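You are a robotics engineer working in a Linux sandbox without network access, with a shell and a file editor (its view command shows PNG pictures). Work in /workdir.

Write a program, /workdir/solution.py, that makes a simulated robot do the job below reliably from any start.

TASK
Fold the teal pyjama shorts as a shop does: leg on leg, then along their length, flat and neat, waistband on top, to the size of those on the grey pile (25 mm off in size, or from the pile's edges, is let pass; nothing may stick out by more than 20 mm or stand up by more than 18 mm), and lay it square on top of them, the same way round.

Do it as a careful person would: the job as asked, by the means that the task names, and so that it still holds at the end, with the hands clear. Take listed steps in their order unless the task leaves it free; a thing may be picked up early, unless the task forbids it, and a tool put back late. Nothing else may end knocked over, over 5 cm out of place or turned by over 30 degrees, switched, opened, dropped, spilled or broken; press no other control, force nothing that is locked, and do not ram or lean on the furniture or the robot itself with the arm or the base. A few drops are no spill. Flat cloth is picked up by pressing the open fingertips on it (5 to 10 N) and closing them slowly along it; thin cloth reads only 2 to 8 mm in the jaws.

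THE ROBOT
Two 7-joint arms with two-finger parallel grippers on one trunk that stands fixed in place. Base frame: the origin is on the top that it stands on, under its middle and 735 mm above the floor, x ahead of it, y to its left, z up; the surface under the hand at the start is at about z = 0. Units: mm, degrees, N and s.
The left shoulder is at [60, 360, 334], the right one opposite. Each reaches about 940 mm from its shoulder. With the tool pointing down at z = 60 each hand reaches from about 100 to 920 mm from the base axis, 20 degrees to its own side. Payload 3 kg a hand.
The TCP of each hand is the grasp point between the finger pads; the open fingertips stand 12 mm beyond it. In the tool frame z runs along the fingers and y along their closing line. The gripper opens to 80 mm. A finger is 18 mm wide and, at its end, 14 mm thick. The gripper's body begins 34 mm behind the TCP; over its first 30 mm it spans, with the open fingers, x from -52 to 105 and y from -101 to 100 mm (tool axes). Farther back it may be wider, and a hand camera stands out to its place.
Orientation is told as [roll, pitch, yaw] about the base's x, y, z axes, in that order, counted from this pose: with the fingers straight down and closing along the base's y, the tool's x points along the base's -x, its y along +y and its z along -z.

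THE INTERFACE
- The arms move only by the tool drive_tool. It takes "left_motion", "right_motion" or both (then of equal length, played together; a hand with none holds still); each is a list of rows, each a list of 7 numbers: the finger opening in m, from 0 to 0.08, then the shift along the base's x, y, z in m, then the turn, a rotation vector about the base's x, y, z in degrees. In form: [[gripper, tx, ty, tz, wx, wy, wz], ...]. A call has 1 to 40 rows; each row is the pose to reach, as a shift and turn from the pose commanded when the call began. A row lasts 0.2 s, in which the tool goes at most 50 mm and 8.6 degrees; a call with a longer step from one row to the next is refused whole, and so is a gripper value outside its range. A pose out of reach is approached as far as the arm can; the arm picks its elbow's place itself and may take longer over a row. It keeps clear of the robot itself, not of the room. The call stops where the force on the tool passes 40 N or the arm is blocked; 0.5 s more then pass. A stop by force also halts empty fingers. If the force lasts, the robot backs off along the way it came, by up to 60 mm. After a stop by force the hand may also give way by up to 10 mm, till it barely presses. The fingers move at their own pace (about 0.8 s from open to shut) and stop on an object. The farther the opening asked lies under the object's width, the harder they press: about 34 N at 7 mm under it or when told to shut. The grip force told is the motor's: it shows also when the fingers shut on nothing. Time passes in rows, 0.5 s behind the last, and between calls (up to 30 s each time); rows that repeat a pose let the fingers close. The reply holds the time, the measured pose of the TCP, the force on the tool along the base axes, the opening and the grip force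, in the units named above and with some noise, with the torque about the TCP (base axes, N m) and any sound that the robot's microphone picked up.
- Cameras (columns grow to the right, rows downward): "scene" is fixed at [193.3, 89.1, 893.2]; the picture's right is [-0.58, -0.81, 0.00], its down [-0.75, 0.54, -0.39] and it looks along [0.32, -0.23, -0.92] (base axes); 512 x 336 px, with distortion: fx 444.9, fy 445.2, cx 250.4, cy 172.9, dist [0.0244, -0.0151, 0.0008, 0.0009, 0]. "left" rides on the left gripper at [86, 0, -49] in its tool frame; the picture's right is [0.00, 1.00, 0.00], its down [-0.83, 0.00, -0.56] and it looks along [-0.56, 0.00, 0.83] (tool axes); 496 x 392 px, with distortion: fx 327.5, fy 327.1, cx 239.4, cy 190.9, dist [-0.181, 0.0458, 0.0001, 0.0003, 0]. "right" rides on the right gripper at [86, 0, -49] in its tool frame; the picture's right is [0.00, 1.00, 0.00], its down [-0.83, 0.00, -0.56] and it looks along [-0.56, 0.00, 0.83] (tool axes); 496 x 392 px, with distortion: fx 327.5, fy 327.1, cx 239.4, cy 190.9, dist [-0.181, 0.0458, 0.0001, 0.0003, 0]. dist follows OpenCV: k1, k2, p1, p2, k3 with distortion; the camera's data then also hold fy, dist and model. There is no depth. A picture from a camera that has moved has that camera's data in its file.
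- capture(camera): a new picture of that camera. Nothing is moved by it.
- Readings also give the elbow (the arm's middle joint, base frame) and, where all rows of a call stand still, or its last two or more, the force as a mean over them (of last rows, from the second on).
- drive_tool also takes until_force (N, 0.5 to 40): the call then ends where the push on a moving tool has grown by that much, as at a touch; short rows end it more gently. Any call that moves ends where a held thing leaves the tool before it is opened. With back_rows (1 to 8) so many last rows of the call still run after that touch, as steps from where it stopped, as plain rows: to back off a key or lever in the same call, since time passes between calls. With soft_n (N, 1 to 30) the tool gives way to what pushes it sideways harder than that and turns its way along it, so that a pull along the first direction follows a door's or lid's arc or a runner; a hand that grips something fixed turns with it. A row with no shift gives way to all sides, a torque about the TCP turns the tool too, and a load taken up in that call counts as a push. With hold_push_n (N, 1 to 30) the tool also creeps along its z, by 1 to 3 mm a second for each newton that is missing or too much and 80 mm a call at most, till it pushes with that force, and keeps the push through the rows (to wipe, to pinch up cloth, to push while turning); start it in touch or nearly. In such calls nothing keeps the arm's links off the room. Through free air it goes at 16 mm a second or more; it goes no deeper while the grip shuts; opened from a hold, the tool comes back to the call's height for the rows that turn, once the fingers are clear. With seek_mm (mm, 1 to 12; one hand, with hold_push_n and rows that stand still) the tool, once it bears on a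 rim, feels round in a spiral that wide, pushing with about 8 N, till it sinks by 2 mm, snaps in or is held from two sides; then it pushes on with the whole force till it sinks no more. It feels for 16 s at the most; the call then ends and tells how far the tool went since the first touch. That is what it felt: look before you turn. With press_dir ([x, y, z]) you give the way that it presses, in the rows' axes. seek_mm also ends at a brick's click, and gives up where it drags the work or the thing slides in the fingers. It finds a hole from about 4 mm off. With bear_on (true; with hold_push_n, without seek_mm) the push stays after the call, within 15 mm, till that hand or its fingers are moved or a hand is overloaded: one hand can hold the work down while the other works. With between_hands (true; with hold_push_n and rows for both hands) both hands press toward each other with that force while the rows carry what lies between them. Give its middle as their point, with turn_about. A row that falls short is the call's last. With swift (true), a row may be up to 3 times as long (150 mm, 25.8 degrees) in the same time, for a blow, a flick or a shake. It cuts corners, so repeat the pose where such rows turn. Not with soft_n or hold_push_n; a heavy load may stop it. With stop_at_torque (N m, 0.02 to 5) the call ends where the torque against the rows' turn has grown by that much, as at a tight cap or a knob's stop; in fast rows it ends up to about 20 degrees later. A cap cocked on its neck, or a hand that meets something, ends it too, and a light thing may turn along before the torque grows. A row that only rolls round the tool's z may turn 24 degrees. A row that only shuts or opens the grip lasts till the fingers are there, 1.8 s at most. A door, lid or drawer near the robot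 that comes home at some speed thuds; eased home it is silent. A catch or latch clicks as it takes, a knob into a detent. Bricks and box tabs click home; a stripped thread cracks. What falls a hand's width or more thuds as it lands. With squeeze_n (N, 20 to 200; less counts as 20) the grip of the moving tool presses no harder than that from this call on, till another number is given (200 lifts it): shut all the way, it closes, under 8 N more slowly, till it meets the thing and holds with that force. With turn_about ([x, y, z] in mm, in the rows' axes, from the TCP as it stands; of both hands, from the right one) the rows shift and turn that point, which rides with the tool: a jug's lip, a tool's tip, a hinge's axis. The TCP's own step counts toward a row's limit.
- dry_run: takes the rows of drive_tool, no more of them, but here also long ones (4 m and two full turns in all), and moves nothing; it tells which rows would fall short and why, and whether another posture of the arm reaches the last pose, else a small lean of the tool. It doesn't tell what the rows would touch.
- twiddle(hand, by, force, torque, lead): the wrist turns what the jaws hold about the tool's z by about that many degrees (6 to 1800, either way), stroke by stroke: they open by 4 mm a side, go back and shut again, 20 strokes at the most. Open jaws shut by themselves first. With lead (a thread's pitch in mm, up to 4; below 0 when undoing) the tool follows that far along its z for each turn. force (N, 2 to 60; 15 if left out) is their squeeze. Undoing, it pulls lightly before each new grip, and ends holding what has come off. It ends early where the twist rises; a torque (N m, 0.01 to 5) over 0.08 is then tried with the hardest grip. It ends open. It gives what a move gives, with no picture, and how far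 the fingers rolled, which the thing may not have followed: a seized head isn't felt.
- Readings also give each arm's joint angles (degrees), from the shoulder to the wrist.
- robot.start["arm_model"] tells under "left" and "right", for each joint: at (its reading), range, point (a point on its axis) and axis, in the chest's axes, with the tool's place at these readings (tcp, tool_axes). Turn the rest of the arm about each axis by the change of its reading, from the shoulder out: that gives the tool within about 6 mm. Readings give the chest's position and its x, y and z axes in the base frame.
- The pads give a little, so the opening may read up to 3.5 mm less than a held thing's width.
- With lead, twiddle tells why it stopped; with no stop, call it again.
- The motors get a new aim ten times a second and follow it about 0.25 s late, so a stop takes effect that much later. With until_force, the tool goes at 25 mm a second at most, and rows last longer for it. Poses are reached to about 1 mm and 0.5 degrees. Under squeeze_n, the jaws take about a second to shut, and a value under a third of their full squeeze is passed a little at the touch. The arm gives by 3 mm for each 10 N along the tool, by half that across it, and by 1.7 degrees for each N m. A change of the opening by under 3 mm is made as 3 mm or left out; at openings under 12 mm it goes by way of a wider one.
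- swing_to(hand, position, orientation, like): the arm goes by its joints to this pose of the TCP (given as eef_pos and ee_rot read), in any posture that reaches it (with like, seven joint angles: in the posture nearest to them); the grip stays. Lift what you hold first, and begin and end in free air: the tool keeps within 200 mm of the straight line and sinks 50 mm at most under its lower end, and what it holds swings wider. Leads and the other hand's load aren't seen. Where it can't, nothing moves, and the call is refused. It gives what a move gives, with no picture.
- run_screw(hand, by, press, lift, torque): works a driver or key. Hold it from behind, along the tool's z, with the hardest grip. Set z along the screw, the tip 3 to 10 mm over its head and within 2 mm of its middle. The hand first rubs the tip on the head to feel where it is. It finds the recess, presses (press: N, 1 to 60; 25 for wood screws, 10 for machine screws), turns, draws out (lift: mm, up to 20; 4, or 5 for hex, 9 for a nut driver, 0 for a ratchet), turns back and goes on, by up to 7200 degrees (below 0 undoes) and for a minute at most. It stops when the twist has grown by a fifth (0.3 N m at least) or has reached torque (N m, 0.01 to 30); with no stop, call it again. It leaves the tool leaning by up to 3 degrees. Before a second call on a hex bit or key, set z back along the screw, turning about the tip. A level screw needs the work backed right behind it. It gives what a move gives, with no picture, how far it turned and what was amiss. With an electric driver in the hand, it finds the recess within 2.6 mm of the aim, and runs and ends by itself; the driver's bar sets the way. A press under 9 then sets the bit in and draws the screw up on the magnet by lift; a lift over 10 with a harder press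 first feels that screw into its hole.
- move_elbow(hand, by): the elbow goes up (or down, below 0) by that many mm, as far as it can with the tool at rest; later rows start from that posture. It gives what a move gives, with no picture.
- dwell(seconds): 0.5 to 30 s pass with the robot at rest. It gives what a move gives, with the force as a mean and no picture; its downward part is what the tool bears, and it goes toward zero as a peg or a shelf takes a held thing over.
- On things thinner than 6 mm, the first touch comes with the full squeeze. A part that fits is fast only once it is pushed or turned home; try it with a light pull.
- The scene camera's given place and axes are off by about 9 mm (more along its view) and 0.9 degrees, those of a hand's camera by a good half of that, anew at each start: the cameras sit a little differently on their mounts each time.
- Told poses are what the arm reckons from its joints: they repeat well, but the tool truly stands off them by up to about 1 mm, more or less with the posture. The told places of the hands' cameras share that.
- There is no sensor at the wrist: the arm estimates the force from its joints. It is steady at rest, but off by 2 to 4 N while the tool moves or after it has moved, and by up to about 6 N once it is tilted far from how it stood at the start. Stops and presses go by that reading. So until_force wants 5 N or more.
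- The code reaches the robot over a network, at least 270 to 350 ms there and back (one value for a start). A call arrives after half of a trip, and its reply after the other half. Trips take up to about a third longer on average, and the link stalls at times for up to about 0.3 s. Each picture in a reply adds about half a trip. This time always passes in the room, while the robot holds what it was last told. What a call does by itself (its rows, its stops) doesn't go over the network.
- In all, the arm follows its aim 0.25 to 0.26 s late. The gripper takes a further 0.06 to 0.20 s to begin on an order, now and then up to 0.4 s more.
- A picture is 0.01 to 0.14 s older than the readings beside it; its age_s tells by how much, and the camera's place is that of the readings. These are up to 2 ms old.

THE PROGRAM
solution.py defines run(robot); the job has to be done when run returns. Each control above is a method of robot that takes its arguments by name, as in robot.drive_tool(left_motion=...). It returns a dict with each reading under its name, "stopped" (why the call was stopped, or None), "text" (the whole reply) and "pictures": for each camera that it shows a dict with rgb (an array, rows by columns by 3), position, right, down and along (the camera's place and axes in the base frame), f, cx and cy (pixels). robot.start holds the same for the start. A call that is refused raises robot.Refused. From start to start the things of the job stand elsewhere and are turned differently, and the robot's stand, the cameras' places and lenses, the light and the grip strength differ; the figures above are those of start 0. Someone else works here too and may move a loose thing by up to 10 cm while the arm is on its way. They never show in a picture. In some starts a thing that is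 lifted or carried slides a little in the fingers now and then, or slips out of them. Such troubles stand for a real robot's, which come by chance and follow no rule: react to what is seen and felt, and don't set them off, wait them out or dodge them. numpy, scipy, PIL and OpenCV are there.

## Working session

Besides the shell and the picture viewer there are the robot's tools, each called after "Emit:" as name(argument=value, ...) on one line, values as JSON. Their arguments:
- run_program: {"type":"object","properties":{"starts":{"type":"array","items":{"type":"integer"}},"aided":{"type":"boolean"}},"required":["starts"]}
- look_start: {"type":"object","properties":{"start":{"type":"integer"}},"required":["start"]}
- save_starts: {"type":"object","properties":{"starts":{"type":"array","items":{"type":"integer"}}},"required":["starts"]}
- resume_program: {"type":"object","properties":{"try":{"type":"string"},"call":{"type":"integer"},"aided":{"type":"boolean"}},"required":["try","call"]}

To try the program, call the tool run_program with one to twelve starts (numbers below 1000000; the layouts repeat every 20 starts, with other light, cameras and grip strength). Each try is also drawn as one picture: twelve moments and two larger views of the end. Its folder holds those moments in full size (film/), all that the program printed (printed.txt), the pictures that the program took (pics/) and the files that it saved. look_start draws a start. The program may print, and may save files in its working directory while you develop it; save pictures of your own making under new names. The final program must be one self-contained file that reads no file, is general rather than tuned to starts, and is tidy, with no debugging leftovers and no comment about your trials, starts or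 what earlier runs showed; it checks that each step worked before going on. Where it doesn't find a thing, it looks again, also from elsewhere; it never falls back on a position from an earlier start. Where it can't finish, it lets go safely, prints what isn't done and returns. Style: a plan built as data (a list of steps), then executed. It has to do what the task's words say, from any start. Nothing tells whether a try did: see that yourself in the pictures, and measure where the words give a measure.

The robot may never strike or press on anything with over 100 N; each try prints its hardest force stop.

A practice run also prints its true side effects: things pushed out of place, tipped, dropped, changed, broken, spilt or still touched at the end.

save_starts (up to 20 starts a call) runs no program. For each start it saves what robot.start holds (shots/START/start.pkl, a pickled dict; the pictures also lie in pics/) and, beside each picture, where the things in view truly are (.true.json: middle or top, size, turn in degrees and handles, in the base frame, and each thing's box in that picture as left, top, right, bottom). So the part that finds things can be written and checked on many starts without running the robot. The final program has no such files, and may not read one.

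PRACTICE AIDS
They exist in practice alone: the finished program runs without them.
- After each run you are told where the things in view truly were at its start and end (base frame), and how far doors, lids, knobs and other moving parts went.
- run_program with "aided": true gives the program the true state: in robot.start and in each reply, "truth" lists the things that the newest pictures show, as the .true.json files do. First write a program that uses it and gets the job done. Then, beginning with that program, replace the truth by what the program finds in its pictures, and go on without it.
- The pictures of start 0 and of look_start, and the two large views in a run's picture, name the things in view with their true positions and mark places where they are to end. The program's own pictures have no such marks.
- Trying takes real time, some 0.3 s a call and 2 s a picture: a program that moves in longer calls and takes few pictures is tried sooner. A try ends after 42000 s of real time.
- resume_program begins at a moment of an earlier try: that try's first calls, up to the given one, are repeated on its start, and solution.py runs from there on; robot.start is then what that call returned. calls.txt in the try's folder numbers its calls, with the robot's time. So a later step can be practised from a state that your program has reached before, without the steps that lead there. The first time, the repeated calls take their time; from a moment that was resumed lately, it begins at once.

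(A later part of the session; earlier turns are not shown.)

View /workdir/pics/m.png

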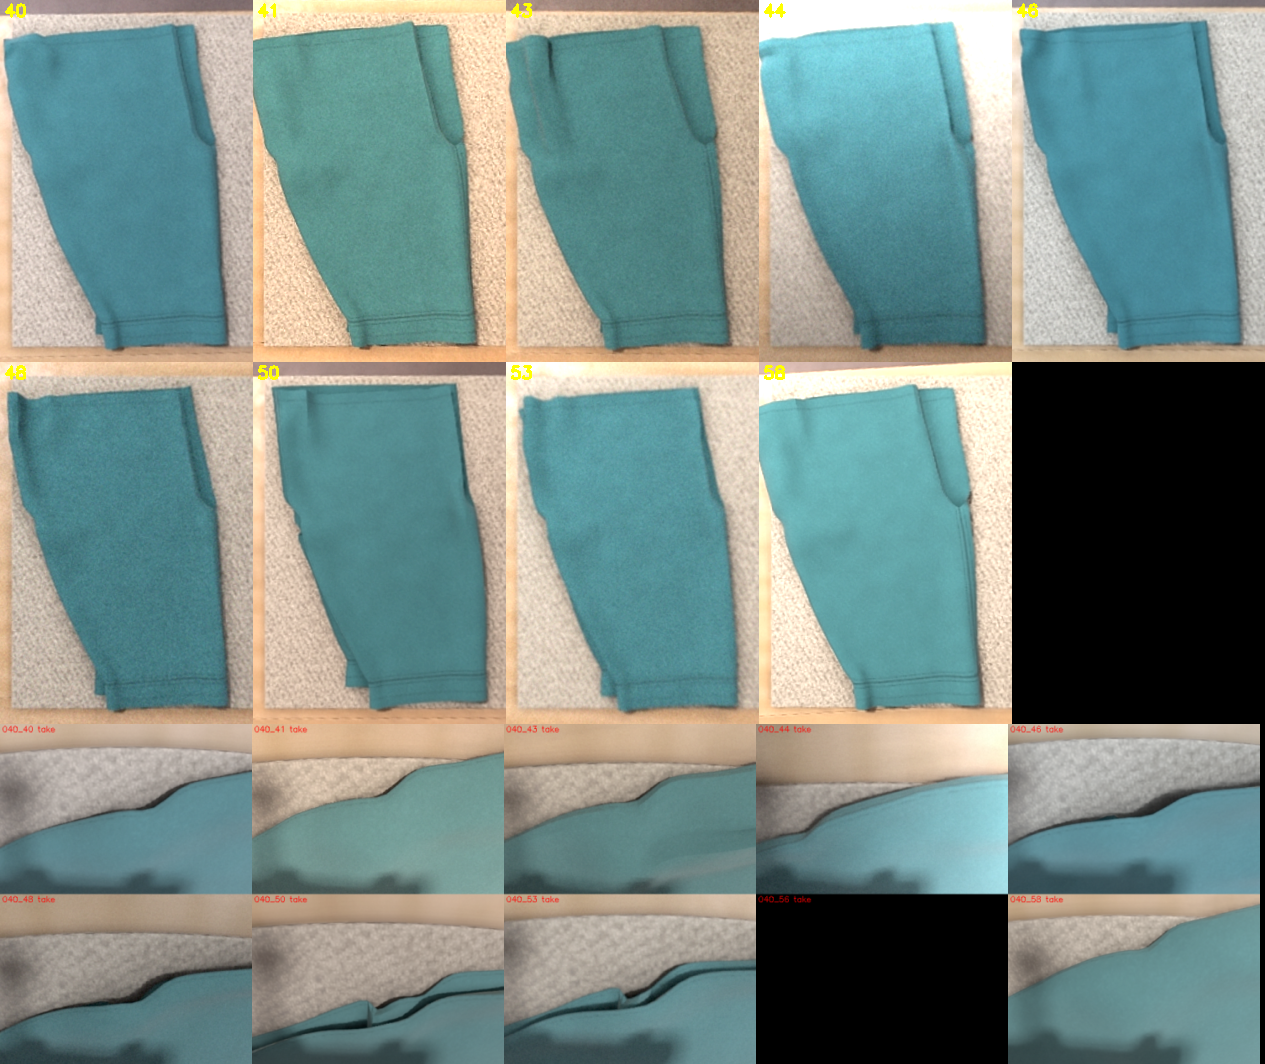

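```bash
cd /workdir && ls && cat src/a_motion.py && cat src/c_job.py
```

```text
base.py
both.sh
build.py
crop.py
drag.py
e1.py
e10.py
e2.py
e3.py
e4.py
e5.py
e6.py
e7.py
e8.py
e9.py
elb.py
final.sh
hm.py
k3.py
k4.py
kin.py
kin2.py
last.sh
lg.sh
lib0.py
mock.py
mock.txt
mont.py
outs.sh
pics
runs
sel.py
seq.py
shots
solution.py
src
st.py
start0
top.py
v1.py
v2.py
vs.py
"""Fold the teal shorts leg on leg, then across, and lay them on the grey pile.

Lengths are in mm and angles in degrees, in the base frame. On a garment, u runs
from the waistband along the legs and v runs to the left.
"""
import re
from collections import namedtuple
from contextlib import suppress
from itertools import permutations, product

import cv2
import numpy as np
from scipy.ndimage import map_coordinates
from scipy.optimize import least_squares
from scipy.spatial import cKDTree
from scipy.spatial.transform import Rotation
from scipy.stats import theilslopes

HANDS = ("left", "right")
SIDE = {"left": 1, "right": -1}
UP = np.array([0.0, 0.0, 1.0])

TIP = 12.0              # fingertips beyond the TCP
FINGER_THICK = 14.0
FINGER_WIDE = 18.0
OPEN = 80.0
CAMERA = np.array([-86.0, 0.0, 49.0])   # hand camera from the TCP, hand unturned
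SHOULDER = (60.0, 360.0)
ELBOW_OUT = 430.0
ROW_SHIFT = 48.0
ROW_TURN = 7.5
MAX_ROWS = 40
OUT_OF_REACH = "a pose is out of reach"

Pose = namedtuple("Pose", "tip rot grip")   # the point between the fingertips, turn, opening


class Failed(Exception):
    """A step did not come out as it should."""


class Moved(Failed):
    """The shorts are not where they were last seen."""


# ---------------------------------------------------------------- geometry

def turn(roll=0.0, pitch=0.0, yaw=0.0):
    return Rotation.from_euler("xyz", [roll, pitch, yaw], degrees=True)


def blend(a, b, t):
    swing = (b.rot * a.rot.inv()).as_rotvec()
    return Pose(a.tip + (b.tip - a.tip) * t, Rotation.from_rotvec(swing * t) * a.rot,
                a.grip + (b.grip - a.grip) * t)


def rows_between(a, b, shift, degrees):
    return max(np.linalg.norm(b.tip - a.tip) / shift, np.degrees((b.rot * a.rot.inv()).magnitude()) / degrees)


def shifted(pose, by):
    return pose._replace(tip=pose.tip + by)


def lowest(pose):
    """Height of the fingers' lowest corner."""
    return pose.tip[2] - np.abs(pose.rot.as_matrix()[2, :2]) @ [FINGER_WIDE / 2, FINGER_THICK + pose.grip / 2]


def resting(pose, z):
    return shifted(pose, (z - lowest(pose)) * UP)


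def camera_pose(place, yaw, pitch=24):
    """The pose that has the hand's camera at `place`, looking down unless pitched otherwise."""
    rot = turn(0, pitch, yaw)
    return Pose(place - rot.apply(CAMERA + TIP * UP), rot, OPEN)


class Frame(namedtuple("Frame", "origin yaw")):
    """Axes u, v lying on the table."""

    def way(self, u, v, z=0.0):
        return turn(yaw=self.yaw).apply([u, v, z])

    def point(self, u, v, z=0.0):
        return np.r_[self.origin, 0.0] + self.way(u, v, z)

    def at(self, u, v, yaw=0.0):
        return Frame(self.point(u, v)[:2], self.yaw + yaw)

    def local(self, xy):
        return (np.asarray(xy)[..., :2] - self.origin) @ turn(yaw=self.yaw).as_matrix()[:2, :2]


# ---------------------------------------------------------------- the arms

class Arms:
    """Moves the hands through absolute poses and keeps the newest readings."""

    def __init__(self, robot):
        self.robot = robot
        self.now = robot.start
        self.grip = {h: min(OPEN, self.width(h)) for h in HANDS}

    def width(self, hand):
        return self.now[hand + "_width"]

    def pose(self, hand):
        rot = turn(*self.now[hand + "_ee_rot"])
        return Pose(self.now[hand + "_eef_pos"] - rot.apply(TIP * UP), rot, self.grip[hand])

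    def rows(self, hand, poses):
        tcp, back = np.array(self.now[hand + "_eef_pos"]), self.pose(hand).rot.inv()
        return [np.r_[np.clip(p.grip, 0, OPEN) / 1000, (p.tip + p.rot.apply(TIP * UP) - tcp) / 1000,
                      (p.rot * back).as_rotvec(degrees=True)].tolist() for p in poses]

    def reaches(self, **paths):
        reply = self.robot.dry_run(**{h + "_motion": self.rows(h, p) for h, p in paths.items()})
        return "fall short" not in reply["text"]

    def play(self, paths, **options):
        """One row for each pose. Returns what cut the move short, or None.

        Cloth that settles in the jaws also ends a call; the move then goes on, and the steps check their grip."""
        while all(paths.values()):
            lead = int(max(rows_between(self.pose(h), p[0], ROW_SHIFT, ROW_TURN + 1) for h, p in paths.items()))
            paths = {h: [blend(self.pose(h), p[0], k / (lead + 1)) for k in range(1, lead + 1)] + p for h, p in paths.items()}
            self.now = self.robot.drive_tool(**{h + "_motion": self.rows(h, p[:MAX_ROWS]) for h, p in paths.items()}, **options)
            stop = self.now["stopped"] or ""
            row = re.search(r"row (\d+)", stop)
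            done = max(1, int(row.group(1))) if row else MAX_ROWS
            self.grip.update({h: p[:done][-1].grip for h, p in paths.items()})
            if stop and "left the tool" not in stop:
                return stop
            if "out of reach" in self.now["text"]:
                return OUT_OF_REACH
            paths = {h: p[done:] for h, p in paths.items()}
        return None

    def move(self, pace=40.0, ease=False, **ways):
        """Take the hands through their waypoints together, at about `pace` mm a row."""
        ways = {h: [self.pose(h)] + ([w] if isinstance(w, Pose) else list(w)) for h, w in ways.items()}
        cost = np.max([[max(rows_between(a, b, pace, ROW_TURN), abs(b.grip - a.grip) / pace, 1e-3)
                        for a, b in zip(w, w[1:])] for w in ways.values()], axis=0)
        marks = np.r_[0, np.cumsum(cost)]
        ramp = np.arange(1, 7) / 7 if ease else []
        steps = np.r_[ramp, np.ones(max(1, int(np.ceil(marks[-1])) - len(ramp))), ramp[::-1]]
        places = np.interp(np.cumsum(steps) / steps.sum() * marks[-1], marks, np.arange(len(marks)))
        legs = np.minimum(places.astype(int), len(cost) - 1)
        trouble = self.play({h: [blend(w[i], w[i + 1], s - i) for i, s in zip(legs, places)]
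                             for h, w in ways.items()})
        if trouble and any(np.linalg.norm(self.pose(h).tip - w[-1].tip) > 6 for h, w in ways.items()):
            raise Failed(trouble)

    def travel(self, hand, pose):
        """Take a free hand to a pose in free air, by a swing if its posture doesn't lead there."""
        trouble = self.play({hand: [pose]}) if self.reaches(**{hand: [pose]}) else OUT_OF_REACH
        if trouble == OUT_OF_REACH:
            self.swing(hand, pose)
            trouble = self.play({hand: [pose]})
        if trouble:
            raise Failed(trouble)

    def swing(self, hand, pose):
        angles = pose.rot.as_euler("xyz", degrees=True)
        bearing = np.degrees(np.arctan2(SHOULDER[1] - SIDE[hand] * pose.tip[1], pose.tip[0] - SHOULDER[0]))
        like = np.array([bearing, 10, 0, 115, 0, 55, bearing + SIDE[hand] * angles[2]])
        self.now = self.robot.swing_to(hand=hand, position=(pose.tip + pose.rot.apply(TIP * UP)).tolist(),
                                       orientation=angles.tolist(), like=like.tolist())

    def feel(self, hand, reach):
        """Lower a hand slowly, by `reach` at most, and give the height of what it meets."""
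        pose = self.pose(hand)
        if not self.play({hand: [shifted(pose, -down * UP) for down in np.arange(1.0, reach)]}, until_force=7):
            raise Failed(f"the {hand} hand finds nothing under it")
        return lowest(self.pose(hand)._replace(grip=self.width(hand)))

    def finish_closing(self, hand):
        """Shut fingers that a force stop has halted, bearing down less each time."""
        for up in (-1.0, 0.5, 1.5):
            if self.grip[hand] > 0:
                self.move(pace=4, **{hand: shifted(self.pose(hand), up * UP)._replace(grip=0)})

    def raise_elbows(self):
        """Bring back an elbow that has drifted out to the side, where it could meet the room."""
        for hand in HANDS:
            if self.now[hand + "_elbow"][1] * SIDE[hand] > ELBOW_OUT:
                self.now = self.robot.move_elbow(hand=hand, by=150)


# ---------------------------------------------------------------- the job

TRIES = 3
OFF_LIMIT = 25.0        # the task's limits: size and edges, sticking out, standing up
OUT_LIMIT = 20.0
UP_LIMIT = 18.0

WORKPLACE = Frame(np.array([450.0, -70.0]), 0.0)    # the search for the shorts begins before the robot
SURVEY = [(-110, 220, 470, -20), (0, 270, 500, 65), (150, 220, 470, 150)]   # u, v, z, yaw of either camera
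PILE_SEARCH = [(490, 490), (400, 620), (620, 400), (450, 250)]
CLOTH_Z = 11.0          # rough height of the spread cloth, till the hand has felt it
PILE_Z = 30.0           # likewise for the pile
LEG_THICK = 2.8         # one leg, as a fingertip feels it
FOLDED_THICK = 16.0     # folded shorts lying loose

HELD = 1.2              # the jaws read more than this with cloth in them
BOTH_LEGS = (5.2, 4.8, 4.0)     # and more than this with both legs, less strictly from try to try
HOVER = 70.0
BRUSH = 10.5            # height of fingertips that turn a standing edge over
PAT = 7.5               # height of fingertips that crease the folded shorts
RIDGE_BACK = 18.0       # the left and the right pinch lie this far short of the folded length:
CENTRE_BACK = 38.0      # they draw cloth in from the legs
CORNER_SHIFT = {"left": (-10, -27), "right": (-6, -23)}     # makes the upper leg follow the gathered lower one
LAY_INSET = (32.0, 43.0)        # the right fingertips from the pile's far right corner
LAY_HEIGHT = 21.0
LAY_LEAN = (38.0, -25.0)        # roll and pitch that lengthen the right hand's reach and keep the long fold straight
REPINCH_SLACK = (13.0, 6.0)     # how much farther the cloth spreads from a hand that has gathered it twice
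DRAW_WAY = np.array([0.72, 0.69])


class Bite(namedtuple("Bite", "edge side depth gap rise")):
    """A pinch at a cloth's edge. The inner finger stays `depth` inside it, `rise` over the support;
    the outer one starts `gap` outside, toward `side` of v, and skims the support as it closes."""

    def pose(self, shut, z):
        grip = (self.depth + self.gap) * (1 - shut)
        tilt = np.degrees(np.arcsin(self.rise / (FINGER_THICK + max(grip, 10))))
        pose = Pose(self.edge.point(0, -self.side * (self.depth - max(grip, 5) / 2)),
                    turn(-self.side * tilt, 0, self.edge.yaw), max(grip, 5))
        return resting(pose, z)._replace(grip=grip)


class Job:
    """What is known of the shorts and the pile, and the steps that work on them."""

    def __init__(self, robot):
        self.robot = robot
        self.arms = Arms(robot)
        self.mounts = {h: np.zeros(6) for h in HANDS}
        self.board_z, self.pile_z = CLOTH_Z - LEG_THICK, PILE_Z
        self.shorts = self.pile = None      # their frames
        self.length = self.size = None      # of the spread shorts, of the pile
        self.spread = self.seen = None      # outlines in the shorts' frame: at first, and as last seen
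        self.folded = None                  # outline of the shorts in the pile's frame
        self.fold_line = None               # u of the second fold
        self.span = None                    # between the hands on the fold line
        self.slack = np.zeros(2)
        self.rest = None                    # the last stretch onto the pile, which the left hand draws alone
        self.just_seen = False

    # ------------------------------------------------------------ looking

    def view(self, hand):
        return View(self.robot.capture(camera=hand)["pictures"][hand], self.mounts[hand])

    def look_down(self, hand, place, yaw):
        self.arms.travel(hand, camera_pose(place, yaw))
        self.arms.raise_elbows()
        return [self.view(hand)]

    def see_whole(self, what, finder, views, z):
        """The outline that `finder` picks out, with more views from over it for as long as it is cut off."""
        patch = finder(views, z)
        for step, yaw in (((-15, -60), 0), ((60, 60), -90), ((-80, 0), -45)):
            if patch.whole:
                break
            middle = patch.outline.mean(axis=0) if patch.found else views[-1].told_place[:2]
            views = views + self.look_down("left", np.r_[middle + step, 540], yaw)
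            patch = finder(views, z)
        if not patch.whole:
            raise Failed(f"{what} can't be seen whole")
        return patch.outline

    def see_shorts(self):
        frame = self.shorts
        views = self.look_down("right", frame.point(self.length / 2, -260, 480), 65)
        views += self.look_down("left", frame.point(self.length / 2, 170, 560), -90)
        return self.see_whole("the shorts", teal_patch, views, self.board_z + 7)

    def see_folded(self):
        views = self.look_down("left", self.pile.point(*self.size / 2, 560), 0)
        self.folded = self.pile.local(self.see_whole("the folded shorts", teal_patch, views, self.pile_z + 10))
        return self.folded.min(axis=0), self.folded.max(axis=0) - self.size

    def see_peak(self):
        """Sight level across the folded shorts: how far they stand up, and spots along that line of sight."""
        pile, top = self.pile, self.pile_z + FOLDED_THICK
        pose = camera_pose(pile.point(self.size[0] / 2, -290, top + UP_LIMIT), pile.yaw + 88, pitch=-36)
        self.arms.travel("right", shifted(pose, 90 * UP))
        self.arms.move(pace=25, right=pose)
        view = self.view("right")
        self.arms.move(right=shifted(pose, 130 * UP))
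        border = view.teal_border()
        if not len(border):
            raise Failed("the folded shorts can't be seen from the side")
        place, rays = view.camera()[0], view.rays(border)
        rays /= (rays @ pile.way(0, 1))[:, None]
        distances = np.linspace(30, self.size[1] - 40, 8) - pile.local(place)[1]
        sight = place + distances[:, None] * rays[np.argmax(rays[:, 2])]
        return sight[:, 2].mean() - top, np.clip(pile.local(sight), 12, self.size - 12)

    def drift(self, hand):
        """How far the cloth's edge under a hand lies from where it was last seen."""
        view = self.view(hand)
        border = view.teal_border()
        border = border[view.clear(border)]
        if not len(border):
            return np.inf
        edge = self.shorts.local(view.unproject(border, self.board_z + 7))
        return np.percentile(cKDTree(self.seen).query(edge)[0], 70)

    def hover(self, **poses):
        """Stop over the poses, and make sure from there that the shorts still lie as they were seen."""
        for hand, pose in poses.items():
            self.arms.travel(hand, resting(pose, self.board_z + HOVER))
        if not self.just_seen and max(map(self.drift, poses)) > 15:
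            raise Moved("the shorts keep being moved")
        self.just_seen = False

    def find_again(self):
        self.rise(200)
< truncated lines 367-438 >
... its corner, in stretches: up, over the middle line, open, out from under it, away."""
        frame, start = self.shorts, self.arms.pose(hand)
        place = frame.point(frame.local(edge.origin)[0], -frame.local(start.tip)[1]) + frame.way(*CORNER_SHIFT[hand])
        end = resting(Pose(place, turn(roll) * turn(0, pitch, edge.yaw), 0), self.board_z + 10)
        rise = 0.44 * np.linalg.norm(end.tip - start.tip)
        over = [shifted(blend(start, end, (1 - np.cos(a)) / 2), rise * np.sin(a) * UP)
                for a in np.linspace(0, np.pi, 29)[1:]]
        loose = resting(end._replace(grip=16), self.board_z + 10)
        wiped = shifted(loose, frame.way(0, 30, -2))
        release = ((end, loose), (loose, wiped), (wiped, shifted(wiped, 50 * UP)))
        return [over[:2], over[2:9], over[9:]] + [[blend(a, b, t) for t in (0.25, 0.5, 0.75, 1)] for a, b in release]

    def put_back(self, poses):
        """After a slip: return the cloth to where it was pinched, so that the step can begin anew."""
        self.arms.move(pace=20, **{h: [shifted(p, 40 * UP), shifted(p, 8 * UP)] for h, p in poses.items()})
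        self.arms.move(pace=8, **{h: shifted(p, 14 * UP)._replace(grip=30) for h, p in poses.items()})
        raise Moved("the cloth keeps slipping out of the fingers")

    def bar(self, frame, u, v, z, lean, laid=0.0):
        """Poses of both hands with the fold line stretched between them; `laid` runs to 1 as it comes down."""
        return {"right": Pose(frame.point(u, v, z), turn(*lean, frame.yaw), 0),
                "left": Pose(frame.point(u + 10 * laid, v + self.span, z - 10 * (1 - laid)),
                             turn(0, 30 * laid, frame.yaw) * turn(yaw=-90), 0)}

    def hang_z(self):
        """At this height of the hands, the hanging waistband passes over the pile."""
        return self.pile_z + self.fold_line + 18

    def can_carry(self, bars):
        return self.arms.reaches(**{h: [b[h] for b in bars] for h in HANDS})

    def carry(self, bars, pace):
        self.arms.move(pace=pace, ease=True, **{h: [b[h] for b in bars] for h in HANDS})
        if not self.holds(*HANDS):
            raise Failed("the shorts have slipped out of a hand")

    def pat(self, spots, yaw):
        """Press spots of the folded shorts straight down; a stroke would drag the top layers along."""
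        arms, pile = self.arms, self.pile
        for spot in spots:
            path = [Pose(pile.point(*spot, self.pile_z + z), turn(yaw=pile.yaw + yaw), 36)
                    for z in (50, 50, PAT + 10, PAT + 2, PAT, PAT, 50)]
            if arms.reaches(left=path) and arms.play({"left": path}):
                arms.play({"left": path[-1:]})

    # ------------------------------------------------------------ the steps

    def find_shorts(self):
        views, middle = [], WORKPLACE
        for _ in range(TRIES):
            for u, v, z, yaw in SURVEY:
                self.arms.move(**{h: camera_pose(middle.point(u, SIDE[h] * v, z), -SIDE[h] * yaw) for h in HANDS})
                views += [self.view(h) for h in HANDS]
            calibrate(views, list(self.mounts.values()), CLOTH_Z)
            patch = teal_patch(views, CLOTH_Z)
            if patch.whole:
                break
            step = np.clip(middle.local(patch.outline.mean(axis=0)), -50, 50) if patch.found else (0, 100)
            middle = middle.at(*step)
        else:
            raise Failed("the teal shorts can't be seen whole")
        self.shorts, misfit = mirror_frame(patch.outline)
        if misfit > 12:
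            raise Failed("the teal shorts don't lie spread out")
        self.spread = self.seen = self.shorts.local(patch.outline)
        self.length = self.spread[:, 0].max()

    def find_pile(self):
        last_seen = [] if self.pile is None else [self.pile.point(*self.size / 2)[:2]]
        views = []
        for place in last_seen + PILE_SEARCH:
            views += self.look_down("left", np.r_[place, 560], -90)
            if grey_patch(views, self.pile_z).found:
                break
        outline = self.see_whole("the grey pile", grey_patch, views, self.pile_z - 2)
        self.pile = folded_frame(outline)
        self.size = self.pile.local(outline).max(axis=0)
        if abs(self.size[1] - self.spread[:, 1].max()) > 40 or not 0.45 < self.size[0] / self.length < 0.7:
            raise Failed("what looks like the pile is not of the size of folded shorts")

    def feel_pile(self):
        above = Pose(self.pile.point(*self.size / 2, self.pile_z + 120), turn(yaw=self.pile.yaw - 90), 30)
        self.arms.travel("left", above)
        self.arms.move(pace=25, left=resting(above, self.pile_z + 14))
        self.pile_z = self.arms.feel("left", 38)
        self.arms.move(left=above)

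    def raise_ridge(self):
        """A pinch from above takes only the upper leg, unless the lower one stands up under it."""
        arms = self.arms
        self.fold_line = self.size[0] - RIDGE_BACK
        pose = self.ridge_pose(12, 74)
        self.hover(right=self.hem_bite().pose(0, 0), left=pose)
        for _ in range(TRIES):
            self.board_z = self.nip(pose, 7.5) - LEG_THICK
            low = arms.pose("left")
            arms.move(pace=12, left=[shifted(low, 30 * UP), shifted(low, 11 * UP)])
            held = self.holds("left")
            arms.move(pace=8, left=shifted(low, 15 * UP)._replace(grip=24))
            arms.move(pace=25, left=shifted(low, 85 * UP)._replace(grip=24))
            if held:
                return
            arms.move(left=resting(pose, self.board_z + HOVER))
        raise Failed("the fingers don't gather the cloth")

    def fold_legs(self):
        arms, frame = self.arms, self.shorts
        arms.travel("left", Pose(frame.point(140, -60, 260), turn(yaw=frame.yaw - 90), OPEN))
        bites = {"left": self.waist_bite(), "right": self.hem_bite()}
        arms.move(left=arms.pose("left")._replace(rot=bites["left"].pose(0, 0).rot))
        self.hover(**{h: b.pose(0, 0) for h, b in bites.items()})
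        self.scoop(**bites)
        pinched = {h: arms.pose(h) for h in HANDS}
        for roll, pitch in product((-30, -20, -10, 0), (-32, -20)):
            left, right = self.arc("left", bites["left"].edge, roll, 0), self.arc("right", bites["right"].edge, 10, pitch)
            if arms.reaches(left=sum(left, []), right=sum(right, [])):
                break
        for stretch, paths in enumerate(zip(left, right)):
            arms.play(dict(zip(HANDS, paths)))
            if stretch < 2 and not self.holds(*HANDS):
                self.put_back(pinched)
        arms.move(right=Pose(frame.point(self.length - 100, -150, 330), turn(), OPEN))
        arms.play({"left": [shifted(arms.pose("left"), frame.way(30, -75, 75))]})

    def smooth_seam(self):
        """The right hand holds the legs down while the left one brushes the upper side seam out flat."""
        arms, frame = self.arms, self.shorts
        above = resting(self.ridge_pose(0, OPEN), 180)
        arms.travel("left", above)
        for u in (self.fold_line, self.length - 45):
            hold = resting(Pose(frame.point(u, 70), turn(0, -12, frame.yaw + 90), 40), self.board_z + 120)
            arms.travel("right", hold)
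            arms.move(pace=25, right=resting(hold, self.board_z + 15))
            arms.feel("right", 20)
            seam = edge_at(self.spread, u, 1)
            stroke = ((-120, HOVER), (-110, BRUSH), (-90, BRUSH), (20, BRUSH), (30, HOVER))
            arms.move(pace=25, left=[above._replace(tip=frame.point(u, seam + v, self.board_z + z)) for v, z in stroke])
            arms.move(right=hold)

    def check_half(self):
        self.seen = self.shorts.local(self.see_shorts())
        off = np.ptp(self.seen, axis=0) - np.ptp(self.spread, axis=0) * [1, 0.5]
        if np.abs(off).max() > 60 or not 0.42 < area(self.seen) / area(self.spread) < 0.6:
            raise Failed("the legs don't lie on each other")

    def take_fold_line(self):
        arms, frame = self.arms, self.shorts
        station = self.size[0] - CENTRE_BACK
        bite = Bite(frame.at(station, edge_at(self.seen, station, -1)), -1, 34, 12, 6.0)
        pose = self.ridge_pose(17, 60)
        self.hover(left=pose, right=bite.pose(0, 0))
        self.scoop(right=bite)
        for needed in BOTH_LEGS:
            self.nip(pose, 8)
            pinched = {h: arms.pose(h) for h in HANDS}
            u, v = frame.local(pinched["right"].tip)
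            self.span = frame.local(pinched["left"].tip)[1] - v + 3
            arms.move(pace=15, **self.bar(frame, u, v, self.board_z + 63, (8, 0)))
            if self.holds(*HANDS) and arms.width("left") > needed:
                return
            self.slack = np.array(REPINCH_SLACK)
            if not self.holds("right"):
                self.put_back(pinched)
            arms.move(pace=15, left=[resting(pose._replace(grip=grip), self.board_z + 35) for grip in (0, pose.grip)])
        raise Failed("the left hand doesn't get both legs")

    def lift(self):
        """Lifted by the fold line, the shorts fold themselves: the waist on the near side, the legs on the far one."""
        frame, top = self.shorts, self.hang_z()
        u, v = frame.local(self.arms.pose("right").tip)
        self.carry([self.bar(frame, u, v, top - 90, (10, 0)), self.bar(frame, u, v + 20, top, (35, -5))], pace=25)
        self.arms.raise_elbows()

    def lay(self):
        """Trail the hanging halves onto the pile, as far as the right hand reaches."""
        pile, top, low = self.pile, self.hang_z(), self.pile_z + LAY_HEIGHT
        far, v = (self.size[0] - LAY_INSET[0], LAY_INSET[1]) - self.slack
        for short in range(0, 160, 8):
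            if self.can_carry([self.bar(pile.at(*(8 - short) * DRAW_WAY), far, v, low, LAY_LEAN, 1)]):
                break
        else:
            raise Failed("the pile is out of reach")
        self.rest, frame = pile.way(*short * DRAW_WAY), pile.at(*-short * DRAW_WAY)
        for near in np.arange(-26 - self.slack[0], 100, 10):
            if self.can_carry([self.bar(frame, u, v, z, LAY_LEAN)
                               for u, z in ((120, top), (near - 6, top), (near - 6, top - 40))]):
                break
        self.carry([self.bar(frame, near + 70, v - 60, top, LAY_LEAN), self.bar(frame, near, v, top, LAY_LEAN)], pace=22)
        self.robot.dwell(seconds=1.0)
        bars = []
        for t in np.linspace(0, 1, 9):
            ahead, down = (0.65 * t + 0.35 * bow for bow in (np.sin(t * np.pi / 2), 1 - np.cos(t * np.pi / 2)))
            z = np.interp(down, [0, 1], [top - 40, low])
            bars.append(self.bar(frame, near + (far - near) * ahead, v, z, LAY_LEAN, down))
        self.carry(bars, pace=22)

    def draw_home(self):
        arms, pile = self.arms, self.pile
        pose = arms.pose("right")._replace(grip=36)
        arms.move(pace=12, right=shifted(pose, pile.way(0, -12, 4)))
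        arms.move(pace=18, right=shifted(pose, pile.way(0, -65, 42)))
        low = shifted(arms.pose("left"), -5 * UP)
        arms.move(pace=10, left=[low, shifted(low, self.rest)])
        pose = arms.pose("left")._replace(grip=24)
        arms.move(pace=8, left=shifted(pose, 6 * UP))
        arms.move(pace=12, left=shifted(pose, pile.way(45, 0, 6)))
        arms.play({"left": [shifted(arms.pose("left"), 150 * UP)],
                   "right": [Pose(pile.point(140, -380, 250), turn(yaw=40), OPEN)]})

    def check_laid(self):
        if np.abs(self.see_folded()).max() > 3 * OFF_LIMIT:
            raise Failed("the shorts haven't come down folded on the pile")

    def pat_edges(self):
        """Crease the cross fold, the long fold and the side seams of both halves."""
        folded = self.folded
        near, far = folded[:, 0].min(), folded[:, 0].max()
        across = np.linspace(edge_at(folded, far - 35, 1) - 30, edge_at(folded, far - 35, -1) + 30, 8)
        for inset in (28, 10):
            self.pat([(edge_at(folded, v, 1, axis=0) - inset, v) for v in across], 0)
        along = np.linspace(far - 40, edge_at(folded, across[-1], -1, axis=0) + 32, 7)
        self.pat([(u, edge_at(folded, u, -1) + 10) for u in along], -90)
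        hem = edge_at(folded, folded[:, 1].max() - 25, -1, axis=0)
        self.pat([(u, edge_at(folded, u, 1) - 14) for u in np.linspace(hem + 32, far - 45, 4)], -90)
        shift = edge_at(folded, near + 30, 1) - edge_at(self.spread, 30, 1) - 14
        self.pat([(u, edge_at(self.spread, u - near, 1) + shift) for u in np.linspace(far - 60, near + 32, 4)], -90)

    def check_flat(self):
        for tries_left in reversed(range(TRIES)):
            self.rise(200)
            height, spots = self.see_peak()
            if height < UP_LIMIT - 6 or not tries_left:
                break
            self.pat(spots, 0)
        print(f"The highest place stands up by {height:.0f} mm.")
        if height > UP_LIMIT:
            raise Failed("part of the shorts still stands up")

    def check_square(self):
        low, high = self.see_folded()
        print("Off the pile's near, right, far and left edge: {:.0f}, {:.0f}, {:.0f}, {:.0f} mm.".format(*low, *high),
              "Off its length and width: {:.0f}, {:.0f} mm.".format(*(high - low)))
        if np.abs([low, high, high - low]).max() > OFF_LIMIT or np.max([-low, high]) > OUT_LIMIT:
            raise Failed("the shorts don't match the pile's edges")

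    def perform(self, step):
        """Do a step; where the shorts have moved or slipped, find them anew and do it again."""
        for _ in range(TRIES - 1):
            try:
                return step.action(self)
            except Moved:
                self.find_again()
        return step.action(self)


Step = namedtuple("Step", "goal action")

PLAN = [
    Step("find the shorts", Job.find_shorts),
    Step("find the pile", Job.find_pile),
    Step("feel the pile's height", Job.feel_pile),
    Step("raise a ridge in the left leg", Job.raise_ridge),
    Step("fold leg on leg", Job.fold_legs),
    Step("smooth the side seam", Job.smooth_seam),
    Step("check the first fold", Job.check_half),
    Step("look at the pile again", Job.find_pile),
    Step("take the fold line by both ends", Job.take_fold_line),
    Step("fold the shorts along their length", Job.lift),
    Step("lay them on the pile, waistband on top", Job.lay),
    Step("draw them square and let go", Job.draw_home),
    Step("check that they lie on the pile", Job.check_laid),
    Step("pat their edges down", Job.pat_edges),
    Step("make sure that they lie flat", Job.check_flat),
    Step("make sure that they lie square", Job.check_square),
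]


def run(robot):
    job = Job(robot)
    for done, step in enumerate(PLAN):
        try:
            job.perform(step)
        except (Failed, robot.Refused) as trouble:
            print(f"Stopped: {trouble}. Not done: {'; '.join(s.goal for s in PLAN[done:])}.")
            with suppress(robot.Refused):
                job.let_go()
            return
    print("The shorts lie folded on the pile.")
```

```bash
cd /workdir && cat src/b_vision.py && cat src/dev.py && cat build.py && cat final.sh
```

```text
# ---------------------------------------------------------------- seeing

MAP_CORNER = np.array([60.0, -700.0])   # the table is mapped at 1 mm a cell from here
MAP_SIZE = (840, 1560)
CLEAR_SLOPE = 0.21                      # lower in a hand's picture, its fingers are in the way
MOUNT_DOUBT = np.r_[[4.0] * 3, [np.radians(0.5)] * 3]
TEAL = 0.10


def tealness(rgb):
    return (rgb[..., 1] - rgb[..., 0]) / (rgb[..., 1] + rgb[..., 0] + 10)


def blueness(rgb):
    return (rgb[..., 2] - rgb[..., 0]) / (rgb[..., 2] + rgb[..., 0] + 10)


def biggest_outline(mask):
    """Border cells (column, row) of the mask's largest patch, thin links cut."""
    mask = cv2.morphologyEx(mask.astype(np.uint8), cv2.MORPH_OPEN, np.ones((5, 5), np.uint8))
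    borders = cv2.findContours(mask, cv2.RETR_EXTERNAL, cv2.CHAIN_APPROX_NONE)[0]
    return max(borders, key=cv2.contourArea)[:, 0] if borders else np.zeros((0, 2), np.int32)


def area(outline):
    return cv2.contourArea(outline.astype(np.float32)) if len(outline) else 0.0


class View:
    """A hand camera's picture. `mount` is that camera's shift and turn off its told place."""

    def __init__(self, picture, mount):
        self.rgb = cv2.GaussianBlur(picture["rgb"].astype(np.float32), (0, 0), 0.8)
        self.mount = mount
        self.told_place = np.array(picture["position"], float)
        self.told_axes = np.array([picture["right"], picture["down"], picture["along"]], float)
        self.focal = np.array([picture["f"], picture.get("fy", picture["f"])])
        self.middle = np.array([picture["cx"], picture["cy"]])
        self.dist = np.array(picture.get("dist", np.zeros(5)), float)

    def camera(self):
        return (self.told_place + self.mount[:3] @ self.told_axes,
                Rotation.from_rotvec(self.mount[3:]).as_matrix() @ self.told_axes)

    def clear(self, pixels, margin=3):
        limit = [self.rgb.shape[1], self.middle[1] + CLEAR_SLOPE * self.focal[1]]
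        return np.all((pixels > margin) & (pixels < np.subtract(limit, margin + 1)), axis=-1)

    def project(self, xy, z):
        place, axes = self.camera()
        ray = (xy - place[:2]) @ axes[:, :2].T + (z - place[2]) * axes[:, 2]
        x, y = (np.clip(ray[..., i] / np.maximum(ray[..., 2], 1), -1.5, 1.5) for i in (0, 1))
        k1, k2, p1, p2, k3 = self.dist
        r = x * x + y * y
        gain = 1 + r * (k1 + r * (k2 + r * k3)) + 2 * (p1 * y + p2 * x)
        return np.stack([x * gain + p2 * r, y * gain + p1 * r], axis=-1) * self.focal + self.middle

    def rays(self, pixels):
        axes = self.camera()[1]
        flat = cv2.undistortPointsIter(((pixels - self.middle) / self.focal)[:, None], np.eye(3), self.dist,
                                       None, None, (cv2.TERM_CRITERIA_COUNT, 15, 0))[:, 0]
        return flat @ axes[:2] + axes[2]

    def unproject(self, pixels, z):
        place, rays = self.camera()[0], self.rays(pixels)
        return place[:2] + rays[:, :2] * (z - place[2]) / rays[:, 2:]

    def teal_border(self):
        return biggest_outline(tealness(self.rgb) > TEAL)


def calibrate(views, mounts, z):
    """Adjust the mounts so that all views agree on the outline of the teal cloth at height z."""
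    edges, fields = {}, {}
    for view in views:
        border = view.teal_border()
        if view.clear(border).sum() > 100:
            inside = cv2.fillPoly(np.zeros(view.rgb.shape[:2], np.uint8), [border], 1)
            inner, outer = (cv2.distanceTransform(m, cv2.DIST_L2, cv2.DIST_MASK_PRECISE) for m in (inside, 1 - inside))
            edges[view] = border[view.clear(border)][::3]
            fields[view] = cv2.GaussianBlur(outer - inner + inside, (0, 0), 1.0).astype(float)
    pairs = [(a, b, b.clear(b.project(a.unproject(edges[a], z), z), margin=20)) for a, b in permutations(edges, 2)]

    def misfit(values):
        for mount, value in zip(mounts, values.reshape(-1, 6)):
            mount[:] = value * MOUNT_DOUBT
        points = {view: view.unproject(edge, z) for view, edge in edges.items()}
        gaps = [map_coordinates(fields[b], b.project(points[a][shared], z).T[::-1], order=1, mode="nearest")
                for a, b, shared in pairs]
        return np.concatenate([3 * values] + [gap / (1 + gap ** 2) ** 0.25 for gap in gaps])

    misfit(least_squares(misfit, np.zeros(6 * len(mounts)), max_nfev=30).x)


def table_map(views, z):
    """The plane at height z from above, each cell mostly from the view that looks straightest at it."""
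    cells = np.moveaxis(np.indices(MAP_SIZE), 0, -1) + MAP_CORNER
    total, weights = np.zeros(MAP_SIZE + (3,)), np.zeros(MAP_SIZE)
    for view in views:
        place, pixels = view.camera()[0], view.project(cells, z)
        weight = view.clear(pixels) / (1 + np.sum((cells - place[:2]) ** 2, axis=-1) / (place[2] - z) ** 2) ** 8
        total += weight[..., None] * cv2.remap(view.rgb, pixels.astype(np.float32), None, cv2.INTER_LINEAR)
        weights += weight
    return (total / np.maximum(weights, 1e-30)[..., None]).astype(np.float32), weights > 0


class Patch:
    """The largest patch of a mask on the table map."""

    def __init__(self, mask, seen):
        border = biggest_outline(mask)
        self.outline = border[:, ::-1] + MAP_CORNER
        well_seen = cv2.erode(seen.astype(np.uint8), np.ones((9, 9), np.uint8))
        self.found = area(border) > 100 ** 2
        self.whole = self.found and bool(well_seen[border[:, 1], border[:, 0]].all())


def teal_patch(views, z):
    rgb, seen = table_map(views, z)
    return Patch(tealness(rgb) > TEAL, seen)


def grey_patch(views, z):
    """The lit top of the pile: the widest stretch of the coolest grey, which wood and floor lack."""
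    rgb, seen = table_map(views, z)
    rgb = cv2.GaussianBlur(rgb, (0, 0), 1.0)
    blue, light = cv2.medianBlur(blueness(rgb), 5), rgb.mean(axis=-1)
    grey = seen & (np.abs(tealness(rgb)) < 0.08) & (np.abs(blue) < 0.2)
    wide = cv2.erode(grey.astype(np.uint8), np.ones((121, 121), np.uint8), borderValue=0) > 0
    seed = np.unravel_index(np.argmax(np.where(wide, cv2.blur(blue, (121, 121)), -1)), MAP_SIZE)
    own_blue, own_light = (cv2.blur(layer, (121, 121))[seed] for layer in (blue, light))
    alike = grey & (blue > own_blue - 0.04) & (light > 0.68 * own_light) & wide.any()
    core = cv2.erode(alike.astype(np.uint8), np.ones((7, 7), np.uint8))
    return Patch(cv2.dilate(core, np.ones((15, 15), np.uint8)), seen)   # colours bleed across the rim


def mirror_frame(outline):
    """Axes of the spread shorts: from the middle of the waist edge along their line of symmetry."""
    tree, middle = cKDTree(outline), outline.mean(axis=0)

    def misfit(values):
        frame = Frame(middle + [0, values[0]], values[1])
        mirrored = outline[::6] - 2 * frame.local(outline[::6])[:, 1:] * frame.way(0, 1)[:2]
        return tree.query(mirrored)[0]

    fit = min((least_squares(misfit, [1.0, yaw], loss="soft_l1") for yaw in (-20.0, 1.0, 20.0)), key=lambda f: f.cost)
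    frame = Frame(middle + [0, fit.x[0]], fit.x[1])
    u = frame.local(outline)[:, 0]
    return frame.at(np.median(u[u < u.min() + 20]), 0), float(np.mean(fit.fun))


def follow(frame, known, outline):
    """The frame in which `outline` lies as the points `known` lay in `frame`."""
    tree, middle = cKDTree(known), known.mean(axis=0)

    def placed(values):
        turned = Frame(outline.mean(axis=0) + values[:2], frame.yaw + values[2])
        return turned.at(*-middle)

    return placed(least_squares(lambda values: tree.query(placed(values).local(outline[::6]))[0],
                                np.ones(3), loss="soft_l1").x)


def edge_at(points, station, side, axis=1):
    """How far an outline reaches to the low (-1) or high (1) side of an axis, at a station on the other axis."""
    off = np.abs(points[:, 1 - axis] - station)
    return side * np.max(side * points[off < off.min() + 3, axis])


def folded_frame(outline):
    """Axes of folded shorts: from the corner where the waist edge meets the long fold."""
    frame = Frame(np.zeros(2), (cv2.minAreaRect(outline.astype(np.float32))[2] + 45) % 90 - 45)
    local = frame.local(outline)
    stations = local[:, 1].min() + 20 + np.arange(0, np.ptp(local[:, 1]) / 2, 4)
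    slope = theilslopes([edge_at(local, v, -1, axis=0) for v in stations], stations)[0]
    frame = frame._replace(yaw=frame.yaw - np.degrees(np.arctan(slope)))
    return frame.at(*frame.local(outline).min(axis=0))


# ---- dev harness
import pickle, sys, traceback
def tr(o):
    for t in o.get('truth') or []:
        if 'teal' in t['name']: return t
def I(a): return ' '.join(','.join('%.0f'%x for x in r) for r in np.atleast_2d(a))
class Spy:
    def __init__(s,r): s.r=r; s.start=r.start; s.Refused=r.Refused; s.log=open('log.txt','w'); s.truth=None; s.n=0; s.step=''; s.all=None
    def __getattr__(s,name):
        def f(**k):
            o=getattr(s.r,name)(**k)
            s.n+=1
            if name=='capture':
                s.truth=tr(o) or s.truth; s.all=o.get('truth')
                print(s.n,s.step,'cap',k['camera'],*((I(s.truth['own_corners']),'top',s.truth['top_z']) if tr(o) else ()),file=s.log)
            elif name=='dry_run': print('   dry',o['text'][:200].replace('\n',' '),file=s.log)
            else:
                print(s.n,s.step,name,'t',o['clock'],(o['stopped'] or '')[:90],*['| %s %.0f %.0f %.1f r %.0f %.0f %.0f f %.0f %.0f %.0f w %.1f e %.0f'%(h[0],*o[h+'_eef_pos'],*o[h+'_ee_rot'],*o[h+'_contact_force'],o[h+'_width'],o[h+'_elbow'][1]) for h in HANDS],file=s.log)
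                if o['stopped'] and 'until_force' not in k and not('held thing' in o['stopped'] and s.step[:4] in('fold','take','rais')): print('  STOP',s.n,s.step,o['stopped'][15:52],end='',file=OUT)
                if 'out of reach' in o['text'] and name!='move_elbow': i=o['text'].index('out of reach'); print('  REACH',s.n,s.step,o['text'][i-11:i]+o['text'][i+48:i+110].replace('\n',' '),file=OUT)
            s.log.flush(); OUT.flush()
            return o
        return f
def P(*a): print('',*a,end='',file=OUT)
def wrap(name,after):
    f=getattr(Job,name)
    def g(j,*a,**k):
        o=f(j,*a,**k); after(j,o); return o
    setattr(Job,name,g)
wrap('drift',lambda j,o:o>8 and P('hv%.0f'%o)); wrap('scoop',lambda j,o:P('sc',*[j.arms.width(h) for h in HANDS if j.holds(h)])); wrap('nip',lambda j,o:P('nip',j.arms.width('left')))
wrap('see_peak',lambda j,o:P('peak %.0f u%.0f/%.0f'%(o[0]+j.pile_z+16,o[1][0,0],j.robot.truth['top_z']))); wrap('find_again',lambda j,o:P('AGAIN'))
def run(robot):
    global OUT
    OUT=open('out.txt','w')
    r=Spy(robot); j=Job(r)
    lay=min(LAYOUTS,key=lambda n:np.linalg.norm(np.subtract(LAYOUTS[n],tr(robot.start)['own_corners'][0] if tr(robot.start) else 0))) if STATE is None else STATE['lay']
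    globals().update(VARY.get('all',{})); globals().update(VARY.get(lay,{})); print(VARY.get(lay,''),end='',file=OUT)
    if STATE: j.__dict__.update(STATE['job']); j.arms.grip=STATE['grip']
    if 'setup' in globals(): setup(j,lay)
    try:
      for k,st in enumerate(PLAN):
        if STATE and k<=STATE['k']: continue
        if k>LAST: break
        r.step=name=st.action.__name__
        try: j.perform(st)
        finally:
            pickle.dump(dict(k=k,lay=lay,n=r.n,grip=j.arms.grip,job={a:(('F',*b) if isinstance(b,Frame) else b) for a,b in j.__dict__.items() if a not in('robot','arms')}),open('state%d.pkl'%k,'wb'))
            t=r.truth
            if name=='take_fold_line': P('take',r.n,*[j.arms.width(h) for h in HANDS])
            if name=='draw_home': P('D%.0f'%np.linalg.norm(j.rest))
            if name=='check_half': P('half',r.n,I(j.shorts.local(t['own_corners'])),'a%.2f\n '%(area(j.seen)/area(j.spread)))
            if name=='check_square': P('box',I([j.folded.min(0),j.folded.max(0)]),'c',I(j.pile.local(t['own_corners'])),'n',I(j.pile.local(t['neck'])))
    except Exception as e: print(' EXC',r.step,r.n,repr(e),[f.lineno for f in traceback.extract_tb(e.__traceback__)],file=OUT); j.let_go()
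    OUT.close()
import sys,pickle,base64
# usage: build.py "VARY dict" [last step] [state file]
s=''.join(open('src/'+f).read() for f in('a_motion.py','b_vision.py','c_job.py','x_exp.py','dev.py'))
from k3 import truth
L={n:truth(n)['teal pyjama shorts']['own_corners'][0] for n in range(20)}
s+='\nLAYOUTS=%r\nVARY=%s\nLAST=%s\nSTATE=None\n'%({n:[float(x) for x in v] for n,v in L.items()},sys.argv[1] if len(sys.argv)>1 else '{}',sys.argv[2] if len(sys.argv)>2 else 99)
if len(sys.argv)>3:
    s+='import base64\nSTATE=pickle.loads(base64.b64decode(%r))\nSTATE["job"]={a:(Frame(*b[1:]) if isinstance(b,tuple) and isinstance(b[0],str) else b) for a,b in STATE["job"].items()}\n'%base64.b64encode(open(sys.argv[3],'rb').read())
open('solution.py','w').write(s)
cd /workdir; cat src/a_motion.py src/b_vision.py src/c_job.py > solution.py
```

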